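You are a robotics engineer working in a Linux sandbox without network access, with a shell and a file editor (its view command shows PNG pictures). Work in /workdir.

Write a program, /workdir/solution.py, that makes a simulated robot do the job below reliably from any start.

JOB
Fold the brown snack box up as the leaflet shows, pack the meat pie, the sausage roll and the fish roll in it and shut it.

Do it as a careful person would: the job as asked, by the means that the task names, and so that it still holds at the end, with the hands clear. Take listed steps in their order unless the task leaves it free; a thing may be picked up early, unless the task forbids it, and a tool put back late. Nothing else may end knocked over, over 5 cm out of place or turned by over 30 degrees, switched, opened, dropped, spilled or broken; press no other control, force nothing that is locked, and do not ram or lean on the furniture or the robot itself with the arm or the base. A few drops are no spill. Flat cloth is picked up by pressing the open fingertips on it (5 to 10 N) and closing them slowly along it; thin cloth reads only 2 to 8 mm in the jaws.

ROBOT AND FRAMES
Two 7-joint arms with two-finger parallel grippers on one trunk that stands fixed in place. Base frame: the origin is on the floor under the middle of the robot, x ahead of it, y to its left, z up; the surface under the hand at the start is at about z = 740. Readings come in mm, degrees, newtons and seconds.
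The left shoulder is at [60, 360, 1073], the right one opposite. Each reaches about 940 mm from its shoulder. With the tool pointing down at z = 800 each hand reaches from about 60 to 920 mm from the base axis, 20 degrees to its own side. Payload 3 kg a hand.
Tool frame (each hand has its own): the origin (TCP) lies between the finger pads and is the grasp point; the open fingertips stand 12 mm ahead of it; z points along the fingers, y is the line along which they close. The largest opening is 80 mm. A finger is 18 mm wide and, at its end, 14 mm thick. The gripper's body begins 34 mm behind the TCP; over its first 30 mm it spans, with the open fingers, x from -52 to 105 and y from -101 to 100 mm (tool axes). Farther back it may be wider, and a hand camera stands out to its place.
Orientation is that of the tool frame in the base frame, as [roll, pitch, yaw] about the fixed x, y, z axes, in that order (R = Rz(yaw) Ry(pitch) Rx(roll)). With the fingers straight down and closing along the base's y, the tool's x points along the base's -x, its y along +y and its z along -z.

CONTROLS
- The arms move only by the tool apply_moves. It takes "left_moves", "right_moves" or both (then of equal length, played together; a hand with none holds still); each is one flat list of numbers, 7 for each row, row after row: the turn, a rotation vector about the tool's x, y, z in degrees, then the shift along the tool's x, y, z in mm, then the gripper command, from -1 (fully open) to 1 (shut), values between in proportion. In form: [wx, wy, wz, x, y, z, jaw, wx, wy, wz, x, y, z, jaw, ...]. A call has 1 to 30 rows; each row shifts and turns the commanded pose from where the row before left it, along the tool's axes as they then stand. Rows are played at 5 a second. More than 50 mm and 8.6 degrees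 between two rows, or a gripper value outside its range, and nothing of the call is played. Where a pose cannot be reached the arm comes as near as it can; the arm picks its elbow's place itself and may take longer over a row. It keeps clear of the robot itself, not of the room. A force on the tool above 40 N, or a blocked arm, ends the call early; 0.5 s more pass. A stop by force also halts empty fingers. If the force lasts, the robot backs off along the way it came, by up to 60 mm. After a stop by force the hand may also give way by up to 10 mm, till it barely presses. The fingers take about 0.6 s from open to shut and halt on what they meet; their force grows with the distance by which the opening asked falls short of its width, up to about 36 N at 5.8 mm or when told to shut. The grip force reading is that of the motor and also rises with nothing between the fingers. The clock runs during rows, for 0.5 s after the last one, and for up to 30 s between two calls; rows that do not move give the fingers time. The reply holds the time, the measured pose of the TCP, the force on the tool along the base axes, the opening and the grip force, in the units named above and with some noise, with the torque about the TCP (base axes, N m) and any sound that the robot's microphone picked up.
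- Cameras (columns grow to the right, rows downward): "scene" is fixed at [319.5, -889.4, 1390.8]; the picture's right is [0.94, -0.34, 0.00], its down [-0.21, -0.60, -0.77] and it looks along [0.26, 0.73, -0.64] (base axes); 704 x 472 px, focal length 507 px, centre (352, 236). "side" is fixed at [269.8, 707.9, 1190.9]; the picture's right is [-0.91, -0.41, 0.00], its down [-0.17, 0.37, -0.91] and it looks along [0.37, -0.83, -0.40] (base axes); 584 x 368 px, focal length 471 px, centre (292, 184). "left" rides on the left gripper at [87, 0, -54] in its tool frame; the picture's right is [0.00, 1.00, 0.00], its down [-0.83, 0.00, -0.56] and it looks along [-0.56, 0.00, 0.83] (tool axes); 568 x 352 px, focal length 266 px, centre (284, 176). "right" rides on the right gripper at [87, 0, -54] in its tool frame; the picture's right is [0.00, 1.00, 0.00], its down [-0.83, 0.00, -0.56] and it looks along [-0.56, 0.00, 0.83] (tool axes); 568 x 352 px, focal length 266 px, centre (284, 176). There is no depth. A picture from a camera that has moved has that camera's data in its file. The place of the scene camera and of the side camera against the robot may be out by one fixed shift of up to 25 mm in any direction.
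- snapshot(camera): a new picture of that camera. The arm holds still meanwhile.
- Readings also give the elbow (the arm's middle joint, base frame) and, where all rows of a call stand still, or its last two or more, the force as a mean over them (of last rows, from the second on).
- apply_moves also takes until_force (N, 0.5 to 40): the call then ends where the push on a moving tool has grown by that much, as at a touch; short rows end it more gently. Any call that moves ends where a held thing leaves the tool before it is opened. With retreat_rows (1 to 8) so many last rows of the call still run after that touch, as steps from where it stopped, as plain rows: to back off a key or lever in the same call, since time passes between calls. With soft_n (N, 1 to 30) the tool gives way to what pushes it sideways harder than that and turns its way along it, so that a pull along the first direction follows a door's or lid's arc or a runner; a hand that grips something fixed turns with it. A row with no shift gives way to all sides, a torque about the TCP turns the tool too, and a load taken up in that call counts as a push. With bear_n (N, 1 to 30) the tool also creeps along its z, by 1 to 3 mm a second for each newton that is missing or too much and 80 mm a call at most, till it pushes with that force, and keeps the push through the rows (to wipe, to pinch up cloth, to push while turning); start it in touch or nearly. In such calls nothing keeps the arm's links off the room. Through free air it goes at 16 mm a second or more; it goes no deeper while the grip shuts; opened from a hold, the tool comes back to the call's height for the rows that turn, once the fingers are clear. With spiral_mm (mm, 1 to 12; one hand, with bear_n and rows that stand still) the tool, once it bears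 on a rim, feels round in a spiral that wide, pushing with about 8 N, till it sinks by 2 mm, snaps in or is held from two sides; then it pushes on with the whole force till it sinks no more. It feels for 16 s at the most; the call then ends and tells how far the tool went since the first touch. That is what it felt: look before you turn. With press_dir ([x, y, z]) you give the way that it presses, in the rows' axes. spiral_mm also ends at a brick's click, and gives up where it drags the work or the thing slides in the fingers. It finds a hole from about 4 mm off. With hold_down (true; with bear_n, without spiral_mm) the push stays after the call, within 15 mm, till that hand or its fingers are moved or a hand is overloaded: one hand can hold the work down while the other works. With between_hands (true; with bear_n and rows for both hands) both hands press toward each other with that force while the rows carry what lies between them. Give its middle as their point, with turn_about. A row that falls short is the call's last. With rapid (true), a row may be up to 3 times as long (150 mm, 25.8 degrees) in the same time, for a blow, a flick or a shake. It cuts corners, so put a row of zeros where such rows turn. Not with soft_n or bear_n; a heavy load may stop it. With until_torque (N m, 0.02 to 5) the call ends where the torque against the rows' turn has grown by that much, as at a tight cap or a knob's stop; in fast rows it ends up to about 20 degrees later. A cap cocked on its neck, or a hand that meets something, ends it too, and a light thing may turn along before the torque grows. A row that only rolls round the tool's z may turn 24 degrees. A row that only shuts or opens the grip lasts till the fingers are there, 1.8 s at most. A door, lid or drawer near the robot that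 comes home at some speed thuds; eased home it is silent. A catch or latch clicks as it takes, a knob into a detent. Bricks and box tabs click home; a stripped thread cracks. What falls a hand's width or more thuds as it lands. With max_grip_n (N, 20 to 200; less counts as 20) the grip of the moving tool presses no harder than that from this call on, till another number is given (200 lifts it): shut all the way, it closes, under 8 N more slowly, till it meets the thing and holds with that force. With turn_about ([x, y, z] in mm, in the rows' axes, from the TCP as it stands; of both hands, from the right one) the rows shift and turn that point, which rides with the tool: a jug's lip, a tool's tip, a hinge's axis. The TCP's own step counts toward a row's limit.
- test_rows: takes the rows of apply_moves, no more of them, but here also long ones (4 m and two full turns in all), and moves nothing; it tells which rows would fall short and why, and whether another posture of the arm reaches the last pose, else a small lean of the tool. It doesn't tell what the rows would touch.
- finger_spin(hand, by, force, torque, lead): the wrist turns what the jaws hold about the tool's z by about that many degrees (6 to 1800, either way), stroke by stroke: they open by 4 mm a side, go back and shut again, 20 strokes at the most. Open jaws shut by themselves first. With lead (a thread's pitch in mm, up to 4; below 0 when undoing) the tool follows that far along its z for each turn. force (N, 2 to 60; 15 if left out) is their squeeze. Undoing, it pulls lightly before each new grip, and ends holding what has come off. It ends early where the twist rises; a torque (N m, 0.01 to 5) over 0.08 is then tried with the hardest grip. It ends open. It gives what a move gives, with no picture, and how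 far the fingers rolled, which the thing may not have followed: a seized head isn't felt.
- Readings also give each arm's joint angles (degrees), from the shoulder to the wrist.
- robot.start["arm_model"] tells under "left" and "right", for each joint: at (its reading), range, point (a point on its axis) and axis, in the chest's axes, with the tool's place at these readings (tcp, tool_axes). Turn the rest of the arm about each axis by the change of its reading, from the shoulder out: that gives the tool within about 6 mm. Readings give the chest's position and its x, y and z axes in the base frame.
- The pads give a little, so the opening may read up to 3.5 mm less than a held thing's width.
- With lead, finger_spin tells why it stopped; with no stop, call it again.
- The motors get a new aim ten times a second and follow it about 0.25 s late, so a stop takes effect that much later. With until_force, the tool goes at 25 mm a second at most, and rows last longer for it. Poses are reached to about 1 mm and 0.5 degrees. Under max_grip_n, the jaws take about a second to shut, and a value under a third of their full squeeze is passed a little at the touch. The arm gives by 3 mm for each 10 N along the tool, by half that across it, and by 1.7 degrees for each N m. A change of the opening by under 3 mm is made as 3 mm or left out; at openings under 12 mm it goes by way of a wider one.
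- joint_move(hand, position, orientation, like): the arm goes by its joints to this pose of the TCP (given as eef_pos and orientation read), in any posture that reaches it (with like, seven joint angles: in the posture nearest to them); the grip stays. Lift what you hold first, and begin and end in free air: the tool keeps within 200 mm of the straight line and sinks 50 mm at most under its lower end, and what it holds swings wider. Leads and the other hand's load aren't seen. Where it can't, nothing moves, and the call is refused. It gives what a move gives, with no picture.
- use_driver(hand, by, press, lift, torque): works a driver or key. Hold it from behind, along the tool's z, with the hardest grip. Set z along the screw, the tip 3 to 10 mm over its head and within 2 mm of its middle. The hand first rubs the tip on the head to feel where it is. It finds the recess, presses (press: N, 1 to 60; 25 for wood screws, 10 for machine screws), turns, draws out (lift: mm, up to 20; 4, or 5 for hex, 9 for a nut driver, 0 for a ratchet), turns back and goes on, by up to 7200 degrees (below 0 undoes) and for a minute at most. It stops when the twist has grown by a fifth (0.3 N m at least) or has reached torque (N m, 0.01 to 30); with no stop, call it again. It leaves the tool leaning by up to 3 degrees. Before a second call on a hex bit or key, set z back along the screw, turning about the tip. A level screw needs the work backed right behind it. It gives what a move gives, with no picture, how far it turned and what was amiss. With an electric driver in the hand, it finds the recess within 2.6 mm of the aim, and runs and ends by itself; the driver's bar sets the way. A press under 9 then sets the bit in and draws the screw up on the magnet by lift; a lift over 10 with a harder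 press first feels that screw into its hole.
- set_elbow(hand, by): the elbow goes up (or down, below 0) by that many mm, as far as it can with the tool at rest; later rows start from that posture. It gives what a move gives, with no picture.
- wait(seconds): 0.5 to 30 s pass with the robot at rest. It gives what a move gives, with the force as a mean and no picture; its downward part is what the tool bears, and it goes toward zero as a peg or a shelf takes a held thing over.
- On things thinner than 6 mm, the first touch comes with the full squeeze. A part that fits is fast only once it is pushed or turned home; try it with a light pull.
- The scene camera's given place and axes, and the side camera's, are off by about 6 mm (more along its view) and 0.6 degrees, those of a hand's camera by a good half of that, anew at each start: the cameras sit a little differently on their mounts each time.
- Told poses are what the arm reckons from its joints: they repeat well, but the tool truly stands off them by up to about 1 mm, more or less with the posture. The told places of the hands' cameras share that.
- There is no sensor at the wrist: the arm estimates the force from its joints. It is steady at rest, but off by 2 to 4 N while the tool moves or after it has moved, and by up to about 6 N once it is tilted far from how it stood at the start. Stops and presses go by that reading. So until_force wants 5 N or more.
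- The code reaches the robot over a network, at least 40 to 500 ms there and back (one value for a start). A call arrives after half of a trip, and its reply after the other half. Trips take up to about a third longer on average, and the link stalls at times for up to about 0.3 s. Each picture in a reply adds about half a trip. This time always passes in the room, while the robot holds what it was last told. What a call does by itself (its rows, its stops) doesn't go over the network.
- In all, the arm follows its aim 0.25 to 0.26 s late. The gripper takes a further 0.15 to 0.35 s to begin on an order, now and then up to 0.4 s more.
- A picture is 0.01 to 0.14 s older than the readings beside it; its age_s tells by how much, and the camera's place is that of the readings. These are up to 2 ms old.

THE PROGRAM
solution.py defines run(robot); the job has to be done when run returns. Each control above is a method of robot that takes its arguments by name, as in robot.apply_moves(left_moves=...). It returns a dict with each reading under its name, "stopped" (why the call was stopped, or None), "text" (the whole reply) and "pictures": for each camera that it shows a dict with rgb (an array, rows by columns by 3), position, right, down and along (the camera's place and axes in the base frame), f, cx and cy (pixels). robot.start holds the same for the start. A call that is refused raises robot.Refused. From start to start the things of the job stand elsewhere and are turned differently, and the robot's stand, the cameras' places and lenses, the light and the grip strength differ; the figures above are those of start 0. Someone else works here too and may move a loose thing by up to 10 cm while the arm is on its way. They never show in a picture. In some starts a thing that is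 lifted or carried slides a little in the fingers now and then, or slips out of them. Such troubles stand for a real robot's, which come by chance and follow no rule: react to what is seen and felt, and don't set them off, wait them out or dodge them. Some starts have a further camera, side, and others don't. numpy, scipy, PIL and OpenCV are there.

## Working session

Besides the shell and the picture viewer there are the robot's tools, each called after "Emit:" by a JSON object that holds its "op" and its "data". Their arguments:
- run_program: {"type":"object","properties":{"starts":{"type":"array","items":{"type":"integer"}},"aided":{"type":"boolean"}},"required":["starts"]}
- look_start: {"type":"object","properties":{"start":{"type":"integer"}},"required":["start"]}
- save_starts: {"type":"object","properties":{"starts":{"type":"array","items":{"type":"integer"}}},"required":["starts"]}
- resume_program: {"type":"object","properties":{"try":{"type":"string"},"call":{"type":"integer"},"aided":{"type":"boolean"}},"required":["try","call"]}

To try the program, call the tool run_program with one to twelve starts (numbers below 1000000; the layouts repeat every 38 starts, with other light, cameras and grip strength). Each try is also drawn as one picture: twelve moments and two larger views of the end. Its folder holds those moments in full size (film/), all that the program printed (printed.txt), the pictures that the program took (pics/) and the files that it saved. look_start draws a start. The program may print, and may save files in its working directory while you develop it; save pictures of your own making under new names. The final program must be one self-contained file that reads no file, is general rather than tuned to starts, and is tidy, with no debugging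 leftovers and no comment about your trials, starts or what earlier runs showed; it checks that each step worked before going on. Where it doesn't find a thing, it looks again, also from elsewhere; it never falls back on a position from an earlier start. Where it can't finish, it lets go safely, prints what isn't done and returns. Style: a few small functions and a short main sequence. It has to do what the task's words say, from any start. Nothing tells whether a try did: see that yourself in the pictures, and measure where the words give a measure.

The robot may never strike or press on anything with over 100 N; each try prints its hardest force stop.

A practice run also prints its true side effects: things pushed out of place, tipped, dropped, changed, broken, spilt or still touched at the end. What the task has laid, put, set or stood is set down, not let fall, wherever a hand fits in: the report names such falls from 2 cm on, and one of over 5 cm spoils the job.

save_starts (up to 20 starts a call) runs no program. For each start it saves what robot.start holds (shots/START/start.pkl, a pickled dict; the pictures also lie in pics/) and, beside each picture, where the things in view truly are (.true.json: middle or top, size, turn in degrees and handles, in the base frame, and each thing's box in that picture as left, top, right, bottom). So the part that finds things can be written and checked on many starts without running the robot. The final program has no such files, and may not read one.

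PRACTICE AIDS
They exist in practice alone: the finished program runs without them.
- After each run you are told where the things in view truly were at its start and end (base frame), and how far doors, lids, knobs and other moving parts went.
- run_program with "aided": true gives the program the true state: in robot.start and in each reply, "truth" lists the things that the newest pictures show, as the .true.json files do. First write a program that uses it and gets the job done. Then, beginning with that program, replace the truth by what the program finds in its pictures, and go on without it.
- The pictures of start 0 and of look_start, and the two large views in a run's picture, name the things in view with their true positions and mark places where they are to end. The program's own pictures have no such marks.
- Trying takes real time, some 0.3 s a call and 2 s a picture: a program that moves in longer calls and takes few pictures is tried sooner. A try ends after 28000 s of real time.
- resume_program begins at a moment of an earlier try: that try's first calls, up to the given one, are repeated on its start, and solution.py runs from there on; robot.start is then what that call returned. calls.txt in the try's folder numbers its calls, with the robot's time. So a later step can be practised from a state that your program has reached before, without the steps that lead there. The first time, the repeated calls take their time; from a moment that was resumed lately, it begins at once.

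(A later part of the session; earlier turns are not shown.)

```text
truly, at the start (base frame, mm): brown snack box middle [640.0, -184.0, 741.0], turned 176.0 degrees; meat pie middle [544.0, 131.0, 753.0], turned 65.0 degrees; brown snack box inside top [640.0, -186.0, 743.0], turned 176.0 degrees; sausage roll middle [818.0, 57.0, 753.0], turned -96.0 degrees; fish roll middle [671.0, 144.0, 752.0], turned 16.0 degrees; brown snack box back wall middle [632.0, -307.0, 741.0], turned to -0.0 degrees (shut 90.0, open 0.0); brown snack box right back ear middle [514.0, -298.0, 741.0], turned to 0.0 degrees (shut 90.0, open 0.0); brown snack box lid middle [623.0, -425.0, 741.0], turned to 0.0 degrees (shut 90.0, open 0.0); brown snack box left back ear middle [749.0, -315.0, 741.0], turned to 0.0 degrees (shut 90.0, open 0.0); brown snack box right lid wing middle [515.0, -421.0, 741.0], turned to 0.0 degrees (shut 90.0, open 0.0); brown snack box right side middle [523.0, -176.0, 741.0], turned to 0.0 degrees (shut 90.0, open 0.0); brown snack box left lid wing middle [730.0, -436.0, 741.0], turned to 0.0 degrees (shut 90.0, open 0.0); brown snack box left side middle [758.0, -193.0, 741.0], turned to 0.0 degrees (shut 90.0, open 0.0); brown snack box inner wall middle [653.0, -2.0, 741.0], turned to -0.0 degrees (shut 90.0, open 0.0); brown snack box right front ear middle [531.0, -54.0, 741.0], turned to -0.0 degrees (shut 90.0, open 0.0); brown snack box wall top middle [651.0, -32.0, 741.0], turned to -0.0 degrees (shut 90.0, open 0.0)
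truly, at the end (base frame, mm): brown snack box middle [640.0, -184.0, 741.0], turned 176.0 degrees; meat pie middle [544.0, 265.0, 753.0], turned 91.0 degrees; brown snack box inside top [640.0, -186.0, 743.0], turned 176.0 degrees; sausage roll middle [809.0, 48.0, 756.0], turned -94.0 degrees; fish roll middle [677.0, 264.0, 752.0], turned -90.0 degrees; brown snack box right front ear middle [531.0, -54.0, 741.0], turned to -0.0 degrees (shut 90.0, open 0.0); brown snack box wall top middle [651.0, -32.0, 741.0], turned to -0.0 degrees (shut 90.0, open 0.0); brown snack box front wall middle [649.0, -62.0, 741.0], turned to -0.0 degrees (shut 90.0, open 0.0); brown snack box inner wall middle [653.0, -2.0, 741.0], turned to -0.0 degrees (shut 90.0, open 0.0); brown snack box lid middle [623.0, -425.0, 741.0], turned to 0.0 degrees (shut 90.0, open 0.0); brown snack box lid flap middle [615.0, -538.0, 741.0], turned to 0.0 degrees (shut 90.0, open 0.0); brown snack box right side middle [523.0, -176.0, 741.0], turned to 0.0 degrees (shut 90.0, open 0.0); brown snack box left lid wing middle [730.0, -436.0, 741.0], turned to 0.0 degrees (shut 90.0, open 0.0); brown snack box right lid wing middle [515.0, -421.0, 741.0], turned to 0.0 degrees (shut 90.0, open 0.0); brown snack box back wall middle [632.0, -307.0, 741.0], turned to -0.0 degrees (shut 90.0, open 0.0); brown snack box left front ear middle [767.0, -71.0, 741.0], turned to -0.0 degrees (shut 90.0, open 0.0)
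truly, parts that move: brown snack box back wall turns from 90 (shut) to 0 (open) degrees: -0 at the start, -0 to -0 on the way, -0 at the end; brown snack box right back ear turns from 90 (shut) to 0 (open) degrees: 0 at the start, 0 to 0 on the way, 0 at the end; brown snack box lid turns from 90 (shut) to 0 (open) degrees: 0 at the start, 0 to 0 on the way, 0 at the end; brown snack box left back ear turns from 90 (shut) to 0 (open) degrees: 0 at the start, 0 to 0 on the way, 0 at the end; brown snack box right lid wing turns from 90 (shut) to 0 (open) degrees: 0 at the start, 0 to 0 on the way, 0 at the end; brown snack box right side turns from 90 (shut) to 0 (open) degrees: 0 at the start, 0 to 0 on the way, 0 at the end; brown snack box left lid wing turns from 90 (shut) to 0 (open) degrees: 0 at the start, 0 to 0 on the way, 0 at the end; brown snack box left side turns from 90 (shut) to 0 (open) degrees: 0 at the start, 0 to 0 on the way, 0 at the end
Could not clear the table: the sausage roll does not stay in the fingers.
Could not clear the table: the sausage roll does not stay in the fingers.
Could not clear the table: the fish roll does not stay in the fingers.
Could not clear the table: the fish roll does not stay in the fingers.
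Not done: clear the table, lay the card along the edge, fold up the near side, loosen the crease of the inner wall, fold up the far side, turn in the front ears, turn in the back ears, fold the inner wall, raise the front wall, roll the inner wall over, tuck in the back ears, raise the back wall, fold the near wing, fold the far wing, fold the flap, pack the meat pie, pack the sausage roll, pack the fish roll, shut the lid.

start 83: the program ran to its end; ended at 964 s after 355 calls; force stops 0; side effects: none; picture: runs/125_start83/film.png
truly, at the start (base frame, mm): brown snack box middle [631.0, -149.0, 741.0], turned -163.0 degrees; meat pie middle [576.0, 155.0, 753.0], turned -171.0 degrees; brown snack box inside top [631.0, -151.0, 743.0], turned -163.0 degrees; sausage roll middle [727.0, 256.0, 753.0], turned 107.0 degrees; fish roll middle [499.0, 311.0, 752.0], turned 174.0 degrees; brown snack box right side middle [517.0, -183.0, 741.0], turned to 0.0 degrees (shut 90.0, open 0.0); brown snack box back wall middle [666.0, -267.0, 741.0], turned to -0.0 degrees (shut 90.0, open 0.0); brown snack box front wall middle [595.0, -31.0, 741.0], turned to -0.0 degrees (shut 90.0, open 0.0); brown snack box left side middle [744.0, -115.0, 741.0], turned to 0.0 degrees (shut 90.0, open 0.0); brown snack box wall top middle [587.0, -2.0, 741.0], turned to -0.0 degrees (shut 90.0, open 0.0); brown snack box right back ear middle [553.0, -300.0, 741.0], turned to 0.0 degrees (shut 90.0, open 0.0); brown snack box right front ear middle [482.0, -66.0, 741.0], turned to -0.0 degrees (shut 90.0, open 0.0); brown snack box left back ear middle [779.0, -233.0, 741.0], turned to 0.0 degrees (shut 90.0, open 0.0); brown snack box left front ear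 middle [708.0, 2.0, 741.0], turned to -0.0 degrees (shut 90.0, open 0.0); brown snack box inner wall middle [578.0, 26.0, 741.0], turned to -0.0 degrees (shut 90.0, open 0.0); brown snack box lid middle [700.0, -380.0, 741.0], turned to 0.0 degrees (shut 90.0, open 0.0)
truly, at the end (base frame, mm): brown snack box middle [495.0, -18.0, 741.0], turned 179.0 degrees; meat pie middle [459.0, 2.0, 756.0], turned 88.0 degrees; brown snack box inside top [495.0, -20.0, 743.0], turned 179.0 degrees; sausage roll middle [542.0, -1.0, 756.0], turned 89.0 degrees; fish roll middle [500.0, -81.0, 755.0], turned 179.0 degrees; brown snack box wall top middle [497.0, 76.0, 795.0], turned to 85.8 degrees (shut 90.0, open 0.0); brown snack box right front ear middle [435.0, 76.0, 768.0], turned to 89.6 degrees (shut 90.0, open 0.0); brown snack box front wall middle [497.0, 79.0, 768.0], turned to 89.5 degrees (shut 90.0, open 0.0); brown snack box inner wall middle [497.0, 72.0, 769.0], turned to 94.1 degrees (shut 90.0, open 0.0); brown snack box lid flap middle [497.0, 68.0, 768.0], turned to 85.7 degrees (shut 90.0, open 0.0); brown snack box right side middle [404.0, -17.0, 768.0], turned to 90.2 degrees (shut 90.0, open 0.0); brown snack box right lid wing middle [410.0, -21.0, 771.0], turned to 95.0 degrees (shut 90.0, open 0.0); brown snack box lid middle [495.0, -25.0, 792.0], turned to 93.4 degrees (shut 90.0, open 0.0); brown snack box left front ear middle [559.0, 75.0, 768.0], turned to 89.6 degrees (shut 90.0, open 0.0); brown snack box back wall middle [494.0, -115.0, 768.0], turned to 88.0 degrees (shut 90.0, open 0.0); brown snack box left back ear middle [557.0, -111.0, 768.0], turned to 92.0 degrees (shut 90.0, open 0.0)
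truly, parts that move: brown snack box right side turns from 90 (shut) to 0 (open) degrees: 0 at the start, 0 to 159.5 on the way, 90.2 at the end; brown snack box back wall turns from 90 (shut) to 0 (open) degrees: -0 at the start, -3.5 to 90.7 on the way, 88 at the end; brown snack box front wall turns from 90 (shut) to 0 (open) degrees: -0 at the start, -0.1 to 90.5 on the way, 89.5 at the end; brown snack box left side turns from 90 (shut) to 0 (open) degrees: 0 at the start, 0 to 155.2 on the way, 89.5 at the end; brown snack box wall top turns from 90 (shut) to 0 (open) degrees: -0 at the start, -0.1 to 145.8 on the way, 85.8 at the end; brown snack box right back ear turns from 90 (shut) to 0 (open) degrees: 0 at the start, -73.6 to 166.3 on the way, 92.3 at the end; brown snack box right front ear turns from 90 (shut) to 0 (open) degrees: -0 at the start, -72.1 to 144.6 on the way, 89.6 at the end; brown snack box left back ear turns from 90 (shut) to 0 (open) degrees: 0 at the start, -54.2 to 168.6 on the way, 92 at the end
The box is folded, packed and shut.

start 84: the program ran to its end; ended at 901 s after 418 calls; force stops 0; side effects: none; picture: runs/125_start84/film.png
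truly, at the start (base frame, mm): brown snack box middle [568.0, -195.0, 741.0], turned -152.0 degrees; meat pie middle [491.0, 98.0, 753.0], turned 4.0 degrees; brown snack box inside top [569.0, -197.0, 743.0], turned -152.0 degrees; sausage roll middle [575.0, 204.0, 753.0], turned 20.0 degrees; fish roll middle [705.0, 138.0, 752.0], turned -25.0 degrees; brown snack box right side middle [464.0, -252.0, 741.0], turned to 0.0 degrees (shut 90.0, open 0.0); brown snack box back wall middle [627.0, -304.0, 741.0], turned to -0.0 degrees (shut 90.0, open 0.0); brown snack box front wall middle [509.0, -87.0, 741.0], turned to -0.0 degrees (shut 90.0, open 0.0); brown snack box right back ear middle [523.0, -359.0, 741.0], turned to 0.0 degrees (shut 90.0, open 0.0); brown snack box left side middle [672.0, -139.0, 741.0], turned to 0.0 degrees (shut 90.0, open 0.0); brown snack box right front ear middle [406.0, -144.0, 741.0], turned to -0.0 degrees (shut 90.0, open 0.0); brown snack box wall top middle [495.0, -61.0, 741.0], turned to -0.0 degrees (shut 90.0, open 0.0); brown snack box left back ear middle [730.0, -247.0, 741.0], turned to 0.0 degrees (shut 90.0, open 0.0); brown snack box left front ear middle [613.0, -31.0, 741.0], turned to -0.0 degrees (shut 90.0, open 0.0); brown snack box inner wall middle [481.0, -35.0, 741.0], turned to -0.0 degrees (shut 90.0, open 0.0); brown snack box lid middle [683.0, -408.0, 741.0], turned to 0.0 degrees (shut 90.0, open 0.0)
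truly, at the end (base frame, mm): brown snack box middle [510.0, -25.0, 741.0], turned 179.0 degrees; meat pie middle [472.0, -3.0, 756.0], turned -92.0 degrees; brown snack box inside top [510.0, -27.0, 743.0], turned 179.0 degrees; sausage roll middle [553.0, -8.0, 756.0], turned -90.0 degrees; fish roll middle [700.0, 264.0, 752.0], turned -90.0 degrees; brown snack box lid flap middle [504.0, -347.0, 846.0], turned to 59.2 degrees (shut 90.0, open 0.0); brown snack box left lid wing middle [593.0, -255.0, 814.0], turned to 90.8 degrees (shut 90.0, open 0.0); brown snack box lid middle [506.0, -257.0, 793.0], turned to -2.2 degrees (shut 90.0, open 0.0); brown snack box right front ear middle [449.0, 69.0, 768.0], turned to 89.6 degrees (shut 90.0, open 0.0); brown snack box wall top middle [511.0, 68.0, 794.0], turned to 92.8 degrees (shut 90.0, open 0.0); brown snack box right lid wing middle [420.0, -252.0, 814.0], turned to 93.1 degrees (shut 90.0, open 0.0); brown snack box front wall middle [512.0, 71.0, 768.0], turned to 89.5 degrees (shut 90.0, open 0.0); brown snack box inner wall middle [511.0, 64.0, 768.0], turned to 86.4 degrees (shut 90.0, open 0.0); brown snack box right side middle [418.0, -24.0, 768.0], turned to 90.0 degrees (shut 90.0, open 0.0); brown snack box left front ear middle [574.0, 67.0, 768.0], turned to 89.6 degrees (shut 90.0, open 0.0); brown snack box back wall middle [508.0, -147.0, 752.0], turned to 22.2 degrees (shut 90.0, open 0.0)
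truly, parts that move: brown snack box right side turns from 90 (shut) to 0 (open) degrees: 0 at the start, 0 to 159.2 on the way, 90 at the end; brown snack box back wall turns from 90 (shut) to 0 (open) degrees: -0 at the start, -4.4 to 22.7 on the way, 22.2 at the end; brown snack box front wall turns from 90 (shut) to 0 (open) degrees: -0 at the start, -2.9 to 90.7 on the way, 89.5 at the end; brown snack box right back ear turns from 90 (shut) to 0 (open) degrees: 0 at the start, -72.5 to 166.8 on the way, 95.5 at the end; brown snack box left side turns from 90 (shut) to 0 (open) degrees: 0 at the start, 0 to 155.3 on the way, 89.5 at the end; brown snack box right front ear turns from 90 (shut) to 0 (open) degrees: -0 at the start, -72.5 to 143.3 on the way, 89.6 at the end; brown snack box wall top turns from 90 (shut) to 0 (open) degrees: -0 at the start, -0 to 142.9 on the way, 92.8 at the end; brown snack box left back ear turns from 90 (shut) to 0 (open) degrees: 0 at the start, -55.5 to 169.8 on the way, 96.6 at the end
Could not pack the sausage roll: something lies where the sausage roll has to go.
Could not pack the sausage roll: something is in the way beside the sausage roll.
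Could not pack the sausage roll: something is in the way beside the sausage roll.
Could not pack the sausage roll: something is in the way beside the sausage roll.
Not done: pack the sausage roll, pack the fish roll, shut the lid.

start 85: the program ran to its end; ended at 874 s after 344 calls; force stops 0; side effects: none; picture: runs/125_start85/film.png
truly, at the start (base frame, mm): brown snack box middle [593.0, -34.0, 741.0], turned -176.0 degrees; meat pie middle [476.0, 369.0, 753.0], turned 4.0 degrees; brown snack box inside top [593.0, -36.0, 743.0], turned -176.0 degrees; sausage roll middle [702.0, 378.0, 753.0], turned -8.0 degrees; fish roll middle [612.0, 264.0, 752.0], turned 41.0 degrees; brown snack box right side middle [475.0, -42.0, 741.0], turned to 0.0 degrees (shut 90.0, open 0.0); brown snack box right back ear middle [483.0, -165.0, 741.0], turned to 0.0 degrees (shut 90.0, open 0.0); brown snack box right front ear middle [467.0, 80.0, 741.0], turned to -0.0 degrees (shut 90.0, open 0.0); brown snack box back wall middle [601.0, -157.0, 741.0], turned to -0.0 degrees (shut 90.0, open 0.0); brown snack box front wall middle [584.0, 89.0, 741.0], turned to -0.0 degrees (shut 90.0, open 0.0); brown snack box wall top middle [582.0, 119.0, 741.0], turned to -0.0 degrees (shut 90.0, open 0.0); brown snack box inner wall middle [580.0, 148.0, 741.0], turned to -0.0 degrees (shut 90.0, open 0.0); brown snack box left side middle [711.0, -26.0, 741.0], turned to 0.0 degrees (shut 90.0, open 0.0); brown snack box right lid wing middle [502.0, -286.0, 741.0], turned to 0.0 degrees (shut 90.0, open 0.0); brown snack box left back ear middle [719.0, -149.0, 741.0], turned to 0.0 degrees (shut 90.0, open 0.0); brown snack box left front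 ear middle [702.0, 96.0, 741.0], turned to -0.0 degrees (shut 90.0, open 0.0)
truly, at the end (base frame, mm): brown snack box middle [497.0, -18.0, 741.0], turned -180.0 degrees; meat pie middle [461.0, 1.0, 756.0], turned -90.0 degrees; brown snack box inside top [497.0, -20.0, 743.0], turned -180.0 degrees; sausage roll middle [543.0, -2.0, 756.0], turned -89.0 degrees; fish roll middle [506.0, -79.0, 755.0], turned 1.0 degrees; brown snack box wall top middle [497.0, 76.0, 795.0], turned to 85.6 degrees (shut 90.0, open 0.0); brown snack box right front ear middle [435.0, 75.0, 768.0], turned to 89.6 degrees (shut 90.0, open 0.0); brown snack box front wall middle [497.0, 79.0, 768.0], turned to 89.5 degrees (shut 90.0, open 0.0); brown snack box inner wall middle [497.0, 72.0, 769.0], turned to 94.9 degrees (shut 90.0, open 0.0); brown snack box lid flap middle [497.0, 68.0, 767.0], turned to 85.1 degrees (shut 90.0, open 0.0); brown snack box right side middle [406.0, -18.0, 768.0], turned to 90.2 degrees (shut 90.0, open 0.0); brown snack box right lid wing middle [412.0, -22.0, 771.0], turned to 93.1 degrees (shut 90.0, open 0.0); brown snack box lid middle [498.0, -25.0, 792.0], turned to 93.4 degrees (shut 90.0, open 0.0); brown snack box left front ear middle [559.0, 76.0, 768.0], turned to 89.6 degrees (shut 90.0, open 0.0); brown snack box back wall middle [498.0, -115.0, 768.0], turned to 88.2 degrees (shut 90.0, open 0.0); brown snack box left back ear middle [560.0, -109.0, 768.0], turned to 93.6 degrees (shut 90.0, open 0.0)
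truly, parts that move: brown snack box right side turns from 90 (shut) to 0 (open) degrees: 0 at the start, 0 to 159.5 on the way, 90.2 at the end; brown snack box right back ear turns from 90 (shut) to 0 (open) degrees: 0 at the start, -73.6 to 171.7 on the way, 94 at the end; brown snack box right front ear turns from 90 (shut) to 0 (open) degrees: -0 at the start, -73.6 to 143.8 on the way, 89.6 at the end; brown snack box back wall turns from 90 (shut) to 0 (open) degrees: -0 at the start, -3.9 to 90.6 on the way, 88.2 at the end; brown snack box front wall turns from 90 (shut) to 0 (open) degrees: -0 at the start, -2.5 to 90.7 on the way, 89.5 at the end; brown snack box wall top turns from 90 (shut) to 0 (open) degrees: -0 at the start, -0 to 143.2 on the way, 85.6 at the end; brown snack box inner wall turns from 90 (shut) to 0 (open) degrees: -0 at the start, -11 to 107.9 on the way, 94.9 at the end; brown snack box left side turns from 90 (shut) to 0 (open) degrees: 0 at the start, 0 to 155.2 on the way, 89.5 at the end
Could not pack the meat pie: the meat pie has slipped.
The box is folded, packed and shut.

start 86: the program ran to its end; ended at 845 s after 342 calls; force stops 0; side effects: none; picture: runs/125_start86/film.png
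truly, at the start (base frame, mm): brown snack box middle [720.0, -16.0, 741.0], turned -173.0 degrees; meat pie middle [531.0, 339.0, 753.0], turned 15.0 degrees; brown snack box inside top [720.0, -17.0, 743.0], turned -173.0 degrees; sausage roll middle [646.0, 388.0, 753.0], turned -81.0 degrees; fish roll middle [711.0, 265.0, 752.0], turned 174.0 degrees; brown snack box right side middle [603.0, -31.0, 741.0], turned to 0.0 degrees (shut 90.0, open 0.0); brown snack box back wall middle [735.0, -138.0, 741.0], turned to -0.0 degrees (shut 90.0, open 0.0); brown snack box right back ear middle [618.0, -152.0, 741.0], turned to 0.0 degrees (shut 90.0, open 0.0); brown snack box front wall middle [704.0, 107.0, 741.0], turned to -0.0 degrees (shut 90.0, open 0.0); brown snack box right front ear middle [587.0, 91.0, 741.0], turned to -0.0 degrees (shut 90.0, open 0.0); brown snack box left side middle [837.0, -1.0, 741.0], turned to 0.0 degrees (shut 90.0, open 0.0); brown snack box wall top middle [700.0, 136.0, 741.0], turned to -0.0 degrees (shut 90.0, open 0.0); brown snack box left back ear middle [852.0, -122.0, 741.0], turned to 0.0 degrees (shut 90.0, open 0.0); brown snack box inner wall middle [696.0, 165.0, 741.0], turned to -0.0 degrees (shut 90.0, open 0.0); brown snack box lid middle [750.0, -255.0, 741.0], turned to 0.0 degrees (shut 90.0, open 0.0); brown snack box right lid wing middle [644.0, -272.0, 741.0], turned to 0.0 degrees (shut 90.0, open 0.0)
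truly, at the end (base frame, mm): brown snack box middle [533.0, -21.0, 741.0], turned 179.0 degrees; meat pie middle [498.0, 0.0, 756.0], turned -91.0 degrees; brown snack box inside top [533.0, -23.0, 743.0], turned 179.0 degrees; sausage roll middle [580.0, -4.0, 756.0], turned -91.0 degrees; fish roll middle [541.0, -83.0, 755.0], turned 180.0 degrees; brown snack box wall top middle [534.0, 72.0, 795.0], turned to 85.7 degrees (shut 90.0, open 0.0); brown snack box right front ear middle [472.0, 73.0, 768.0], turned to 89.6 degrees (shut 90.0, open 0.0); brown snack box front wall middle [534.0, 76.0, 768.0], turned to 89.5 degrees (shut 90.0, open 0.0); brown snack box inner wall middle [534.0, 69.0, 769.0], turned to 94.3 degrees (shut 90.0, open 0.0); brown snack box lid flap middle [534.0, 65.0, 768.0], turned to 85.9 degrees (shut 90.0, open 0.0); brown snack box right lid wing middle [447.0, -24.0, 771.0], turned to 92.4 degrees (shut 90.0, open 0.0); brown snack box right side middle [442.0, -20.0, 768.0], turned to 90.3 degrees (shut 90.0, open 0.0); brown snack box lid middle [533.0, -28.0, 792.0], turned to 93.1 degrees (shut 90.0, open 0.0); brown snack box left front ear middle [597.0, 72.0, 768.0], turned to 89.6 degrees (shut 90.0, open 0.0); brown snack box back wall middle [532.0, -118.0, 768.0], turned to 88.4 degrees (shut 90.0, open 0.0); brown snack box left back ear middle [595.0, -112.0, 768.0], turned to 95.3 degrees (shut 90.0, open 0.0)
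truly, parts that move: brown snack box right side turns from 90 (shut) to 0 (open) degrees: 0 at the start, 0 to 159.4 on the way, 90.3 at the end; brown snack box back wall turns from 90 (shut) to 0 (open) degrees: -0 at the start, -4.7 to 90.7 on the way, 88.4 at the end; brown snack box right back ear turns from 90 (shut) to 0 (open) degrees: 0 at the start, -73.3 to 169.6 on the way, 95.9 at the end; brown snack box front wall turns from 90 (shut) to 0 (open) degrees: -0 at the start, -1.5 to 90.6 on the way, 89.5 at the end; brown snack box right front ear turns from 90 (shut) to 0 (open) degrees: -0 at the start, -72.3 to 144 on the way, 89.6 at the end; brown snack box left side turns from 90 (shut) to 0 (open) degrees: 0 at the start, 0 to 154.9 on the way, 89.3 at the end; brown snack box wall top turns from 90 (shut) to 0 (open) degrees: -0 at the start, -0 to 143.9 on the way, 85.7 at the end; brown snack box left back ear turns from 90 (shut) to 0 (open) degrees: 0 at the start, -54.1 to 168 on the way, 95.3 at the end
The box is folded, packed and shut.

start 87: the program ran to its end; ended at 784 s after 339 calls; force stops 0; side effects: none; picture: runs/125_start87/film.png
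truly, at the start (base frame, mm): brown snack box middle [520.0, -19.0, 741.0], turned -178.0 degrees; meat pie middle [501.0, 292.0, 753.0], turned -92.0 degrees; brown snack box inside top [520.0, -20.0, 743.0], turned -178.0 degrees; sausage roll middle [424.0, 291.0, 753.0], turned -93.0 degrees; fish roll middle [641.0, 339.0, 752.0], turned 149.0 degrees; brown snack box back wall middle [524.0, -142.0, 741.0], turned to -0.0 degrees (shut 90.0, open 0.0); brown snack box right side middle [402.0, -23.0, 741.0], turned to 0.0 degrees (shut 90.0, open 0.0); brown snack box right back ear middle [406.0, -145.0, 741.0], turned to 0.0 degrees (shut 90.0, open 0.0); brown snack box left side middle [638.0, -15.0, 741.0], turned to 0.0 degrees (shut 90.0, open 0.0); brown snack box left back ear middle [642.0, -137.0, 741.0], turned to 0.0 degrees (shut 90.0, open 0.0); brown snack box front wall middle [516.0, 105.0, 741.0], turned to -0.0 degrees (shut 90.0, open 0.0); brown snack box right front ear middle [398.0, 100.0, 741.0], turned to -0.0 degrees (shut 90.0, open 0.0); brown snack box lid middle [528.0, -260.0, 741.0], turned to 0.0 degrees (shut 90.0, open 0.0); brown snack box right lid wing middle [421.0, -267.0, 741.0], turned to 0.0 degrees (shut 90.0, open 0.0); brown snack box wall top middle [515.0, 134.0, 741.0], turned to -0.0 degrees (shut 90.0, open 0.0); brown snack box inner wall middle [514.0, 164.0, 741.0], turned to -0.0 degrees (shut 90.0, open 0.0)
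truly, at the end (base frame, mm): brown snack box middle [501.0, -18.0, 741.0], turned 180.0 degrees; meat pie middle [465.0, 3.0, 756.0], turned -91.0 degrees; brown snack box inside top [501.0, -19.0, 743.0], turned 180.0 degrees; sausage roll middle [547.0, 0.0, 756.0], turned -90.0 degrees; fish roll middle [507.0, -79.0, 755.0], turned -179.0 degrees; brown snack box wall top middle [501.0, 76.0, 795.0], turned to 86.1 degrees (shut 90.0, open 0.0); brown snack box right front ear middle [439.0, 76.0, 768.0], turned to 89.6 degrees (shut 90.0, open 0.0); brown snack box front wall middle [501.0, 79.0, 768.0], turned to 89.5 degrees (shut 90.0, open 0.0); brown snack box inner wall middle [501.0, 72.0, 769.0], turned to 94.3 degrees (shut 90.0, open 0.0); brown snack box lid flap middle [501.0, 68.0, 766.0], turned to 84.5 degrees (shut 90.0, open 0.0); brown snack box right side middle [409.0, -17.0, 768.0], turned to 89.8 degrees (shut 90.0, open 0.0); brown snack box right lid wing middle [415.0, -21.0, 770.0], turned to 92.8 degrees (shut 90.0, open 0.0); brown snack box lid middle [501.0, -24.0, 791.0], turned to 93.9 degrees (shut 90.0, open 0.0); brown snack box left front ear middle [563.0, 75.0, 768.0], turned to 89.6 degrees (shut 90.0, open 0.0); brown snack box back wall middle [500.0, -115.0, 768.0], turned to 88.1 degrees (shut 90.0, open 0.0); brown snack box left back ear middle [563.0, -110.0, 768.0], turned to 93.0 degrees (shut 90.0, open 0.0)
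truly, parts that move: brown snack box back wall turns from 90 (shut) to 0 (open) degrees: -0 at the start, -5.3 to 90.6 on the way, 88.1 at the end; brown snack box right side turns from 90 (shut) to 0 (open) degrees: 0 at the start, 0 to 159.1 on the way, 89.8 at the end; brown snack box right back ear turns from 90 (shut) to 0 (open) degrees: 0 at the start, -72.2 to 169.5 on the way, 93.1 at the end; brown snack box left side turns from 90 (shut) to 0 (open) degrees: 0 at the start, 0 to 155.1 on the way, 89.2 at the end; brown snack box left back ear turns from 90 (shut) to 0 (open) degrees: 0 at the start, -53.7 to 165.8 on the way, 93 at the end; brown snack box front wall turns from 90 (shut) to 0 (open) degrees: -0 at the start, -1 to 90.8 on the way, 89.5 at the end; brown snack box right front ear turns from 90 (shut) to 0 (open) degrees: -0 at the start, -72.3 to 144.3 on the way, 89.6 at the end; brown snack box lid turns from 90 (shut) to 0 (open) degrees: 0 at the start, -2 to 93.9 on the way, 93.9 at the end
The box is folded, packed and shut.

start 88: the program ran to its end; ended at 854 s after 436 calls; force stops 0; side effects: sausage roll was let fall 2 cm into its place; picture: runs/125_start88/film.png
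truly, at the start (base frame, mm): brown snack box middle [613.0, -153.0, 741.0], turned -174.0 degrees; meat pie middle [454.0, 245.0, 753.0], turned 158.0 degrees; brown snack box inside top [613.0, -154.0, 743.0], turned -174.0 degrees; sausage roll middle [486.0, 114.0, 753.0], turned -115.0 degrees; fish roll middle [667.0, 193.0, 752.0], turned 115.0 degrees; brown snack box right side middle [496.0, -165.0, 741.0], turned to 0.0 degrees (shut 90.0, open 0.0); brown snack box back wall middle [626.0, -275.0, 741.0], turned to -0.0 degrees (shut 90.0, open 0.0); brown snack box front wall middle [600.0, -30.0, 741.0], turned to -0.0 degrees (shut 90.0, open 0.0); brown snack box left side middle [731.0, -140.0, 741.0], turned to 0.0 degrees (shut 90.0, open 0.0); brown snack box right back ear middle [509.0, -287.0, 741.0], turned to 0.0 degrees (shut 90.0, open 0.0); brown snack box right front ear middle [483.0, -43.0, 741.0], turned to -0.0 degrees (shut 90.0, open 0.0); brown snack box wall top middle [597.0, 0.0, 741.0], turned to -0.0 degrees (shut 90.0, open 0.0); brown snack box left back ear middle [743.0, -262.0, 741.0], turned to 0.0 degrees (shut 90.0, open 0.0); brown snack box inner wall middle [594.0, 29.0, 741.0], turned to -0.0 degrees (shut 90.0, open 0.0); brown snack box left front ear middle [718.0, -18.0, 741.0], turned to -0.0 degrees (shut 90.0, open 0.0); leaflet middle [867.0, -68.0, 873.0], turned -82.0 degrees
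truly, at the end (base frame, mm): brown snack box middle [509.0, -24.0, 741.0], turned 179.0 degrees; meat pie middle [468.0, -1.0, 756.0], turned 88.0 degrees; brown snack box inside top [509.0, -26.0, 743.0], turned 179.0 degrees; sausage roll middle [554.0, 7.0, 756.0], turned -101.0 degrees; fish roll middle [784.0, 251.0, 752.0], turned 90.0 degrees; brown snack box lid flap middle [502.0, -344.0, 850.0], turned to 58.8 degrees (shut 90.0, open 0.0); brown snack box left lid wing middle [590.0, -252.0, 816.0], turned to 92.2 degrees (shut 90.0, open 0.0); brown snack box lid middle [504.0, -255.0, 796.0], turned to -2.0 degrees (shut 90.0, open 0.0); brown snack box wall top middle [511.0, 70.0, 795.0], turned to 86.3 degrees (shut 90.0, open 0.0); brown snack box right front ear middle [449.0, 71.0, 768.0], turned to 89.6 degrees (shut 90.0, open 0.0); brown snack box right lid wing middle [418.0, -248.0, 816.0], turned to 92.9 degrees (shut 90.0, open 0.0); brown snack box front wall middle [511.0, 73.0, 768.0], turned to 89.5 degrees (shut 90.0, open 0.0); brown snack box inner wall middle [511.0, 66.0, 769.0], turned to 92.9 degrees (shut 90.0, open 0.0); brown snack box right side middle [417.0, -22.0, 768.0], turned to 89.8 degrees (shut 90.0, open 0.0); brown snack box left front ear middle [574.0, 68.0, 769.0], turned to 89.6 degrees (shut 90.0, open 0.0); brown snack box back wall middle [506.0, -145.0, 752.0], turned to 23.3 degrees (shut 90.0, open 0.0)
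truly, parts that move: brown snack box right side turns from 90 (shut) to 0 (open) degrees: 0 at the start, 0 to 158.9 on the way, 89.8 at the end; brown snack box back wall turns from 90 (shut) to 0 (open) degrees: -0 at the start, -6.3 to 23.5 on the way, 23.3 at the end; brown snack box front wall turns from 90 (shut) to 0 (open) degrees: -0 at the start, -0.1 to 90.5 on the way, 89.5 at the end; brown snack box left side turns from 90 (shut) to 0 (open) degrees: 0 at the start, 0 to 154.9 on the way, 88.9 at the end; brown snack box right back ear turns from 90 (shut) to 0 (open) degrees: 0 at the start, -71.4 to 167.6 on the way, 95.2 at the end; brown snack box right front ear turns from 90 (shut) to 0 (open) degrees: -0 at the start, -71.5 to 144.1 on the way, 89.6 at the end; brown snack box wall top turns from 90 (shut) to 0 (open) degrees: -0 at the start, -0.1 to 143.2 on the way, 86.3 at the end; brown snack box left back ear turns from 90 (shut) to 0 (open) degrees: 0 at the start, -54.4 to 168.9 on the way, 96 at the end
Could not pack the sausage roll: something lies where the sausage roll has to go.
Could not pack the sausage roll: something is in the way beside the sausage roll.
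Could not pack the sausage roll: something is in the way beside the sausage roll.
Could not pack the sausage roll: something is in the way beside the sausage roll.
Not done: pack the sausage roll, pack the fish roll, shut the lid.
```

```bash
cd /workdir; for s in 77 78 84 88 82; do echo == $s; ls runs/125_start$s/pics | wc -l; ls runs/125_start$s/film; done | tr '\n' ' '; echo; tail -95 runs/125_start84/calls.txt | awk '{printf "%s:%s:%s ", $1,$2,substr($4,1,4)}'; echo; ls runs/125_start84/pics | tail -50 | tr '\n' ' '; cat dev/mont.py
```

```text
== 77 152 00_0s.png 01_20s.png 02_42s.png 03_66s.png 04_87s.png 05_105s.png 06_122s.png 07_146s.png 08_173s.png 09_209s.png 10_246s.png 11_283s.png == 78 208 00_0s.png 01_39s.png 02_76s.png 03_113s.png 04_162s.png 05_239s.png 06_300s.png 07_425s.png 08_595s.png 09_736s.png 10_867s.png 11_966s.png == 84 200 00_0s.png 01_40s.png 02_71s.png 03_106s.png 04_153s.png 05_196s.png 06_288s.png 07_364s.png 08_503s.png 09_699s.png 10_781s.png 11_901s.png == 88 206 00_0s.png 01_39s.png 02_64s.png 03_103s.png 04_130s.png 05_193s.png 06_250s.png 07_356s.png 08_448s.png 09_622s.png 10_730s.png 11_854s.png == 82 202 00_0s.png 01_30s.png 02_58s.png 03_87s.png 04_116s.png 05_147s.png 06_184s.png 07_231s.png 08_289s.png 09_380s.png 10_470s.png 11_579s.png 
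324:764.7:snap 325:767.5:appl 326:767.6:snap 327:772.5:appl 328:772.7:snap 329:777.7:appl 330:780.8:appl 331:781.6:appl 332:782.8:appl 333:783.8:appl 334:784.9:appl 335:785.8:appl 336:792.5:appl 337:794.2:appl 338:797.7:appl 339:799.5:appl 340:800.8:appl 341:803.1:appl 342:804.2:join 343:804.4:snap 344:804.6:snap 345:806.6:appl 346:807.5:appl 347:810.7:appl 348:810.9:snap 349:814.4:appl 350:814.5:snap 351:817.3:appl 352:817.5:snap 353:819.4:appl 354:821.1:appl 355:821.3:snap 356:822.7:appl 357:823.6:appl 358:824.8:appl 359:825.6:appl 360:826.9:appl 361:827.8:appl 362:829.5:appl 363:830.6:appl 364:832.8:appl 365:834.2:join 366:834.4:snap 367:834.7:snap 368:836.7:appl 369:837.5:appl 370:840.8:appl 371:841.0:snap 372:844.5:appl 373:844.7:snap 374:847.4:appl 375:847.5:snap 376:849.0:appl 377:850.6:appl 378:850.8:snap 379:852.4:appl 380:853.3:appl 381:854.5:appl 382:855.4:appl 383:856.5:appl 384:857.4:appl 385:858.9:appl 386:859.9:appl 387:862.1:appl 388:862.3:snap 389:862.5:snap 390:866.5:appl 391:867.8:appl 392:869.8:appl 393:870.8:appl 394:872.4:appl 395:872.6:snap 396:872.8:snap 397:874.8:appl 398:875.6:appl 399:879.0:appl 400:879.1:snap 401:882.5:appl 402:882.7:snap 403:885.5:appl 404:885.7:snap 405:887.1:appl 406:888.8:appl 407:889.0:snap 408:890.7:appl 409:891.5:appl 410:892.7:appl 411:893.6:appl 412:894.8:appl 413:895.7:appl 414:897.2:appl 415:898.2:appl 416:900.3:appl 417:900.4:snap 418:900.7:snap 
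373_left.json 373_left.png 375_left.json 375_left.png 377_left.json 377_left.png 393_left.json 393_left.png 394_right.json 394_right.png 398_left.json 398_left.png 400_left.json 400_left.png 402_left.json 402_left.png 405_left.json 405_left.png 417_left.json 417_left.png 418_right.json 418_right.png 422_left.json 422_left.png 424_left.json 424_left.png 426_left.json 426_left.png 429_left.json 429_left.png 439_left.json 439_left.png 440_right.json 440_right.png 447_left.json 447_left.png 448_right.json 448_right.png 452_left.json 452_left.png 454_left.json 454_left.png 456_left.json 456_left.png 459_left.json 459_left.png 469_left.json 469_left.png 470_right.json 470_right.png import sys,glob
from PIL import Image, ImageDraw
# usage: mont.py run pattern cols scale [first last] [crop l t r b]
run=sorted(glob.glob('/workdir/runs/*'))[-1] if sys.argv[1]=='-' else glob.glob(f'/workdir/runs/{sys.argv[1]}*')[0]
fs=sorted(f for f in glob.glob(f'{run}/pics/*.png') if any(p in f.split('/')[-1] for p in sys.argv[2].split(',')))
if sys.argv[2]=='film': fs=sorted(glob.glob(f'{run}/film/*.png'))
cols=int(sys.argv[3]); sc=float(sys.argv[4])
if len(sys.argv)>6: fs=fs[int(sys.argv[5]):(int(sys.argv[6]) or None)]
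ims=[]
for f in fs:
    im=Image.open(f).convert('RGB')
    if len(sys.argv)>7: im=im.crop(tuple(int(v) for v in sys.argv[7:11]))
    im=im.resize((int(im.width*sc),int(im.height*sc)),Image.LANCZOS); ImageDraw.Draw(im).text((2,2),f.split('/')[-1],fill=(255,255,0)); ims.append(im)
w=max(i.width for i in ims); h=max(i.height for i in ims)
W=Image.new('RGB',(w*cols,h*((len(ims)+cols-1)//cols)))
for i,im in enumerate(ims): W.paste(im,((i%cols)*w,(i//cols)*h))
W.save('/workdir/dev/t.png'); print(run,len(ims),W.size)
```

```bash
cd /workdir; awk '$2>725 && $2<806' runs/125_start84/calls.txt | awk '{printf "%s:%s:%s ", $1,$2,substr($4,1,4)}'; echo; python dev/mont.py 125_start84 left 3 0.75 -30 -15; cp dev/t.png dev/t2.png; python dev/mont.py 125_start77 left 3 0.75 4 16
```

```text
300:729.2:appl 301:730.1:appl 302:730.2:snap 303:735.2:appl 304:738.9:appl 305:739.7:appl 306:741.8:appl 307:743.1:appl 308:743.2:snap 309:744.2:appl 310:745.1:appl 311:748.4:appl 312:748.5:snap 313:752.0:appl 314:752.1:snap 315:754.2:appl 316:754.3:snap 317:755.9:appl 318:757.6:appl 319:757.8:snap 320:760.4:appl 321:761.7:appl 322:763.0:appl 323:764.5:appl 324:764.7:snap 325:767.5:appl 326:767.6:snap 327:772.5:appl 328:772.7:snap 329:777.7:appl 330:780.8:appl 331:781.6:appl 332:782.8:appl 333:783.8:appl 334:784.9:appl 335:785.8:appl 336:792.5:appl 337:794.2:appl 338:797.7:appl 339:799.5:appl 340:800.8:appl 341:803.1:appl 342:804.2:join 343:804.4:snap 344:804.6:snap 
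/workdir/runs/125_start84 15 (1278, 1320)
/workdir/runs/125_start77 12 (1278, 1056)
```

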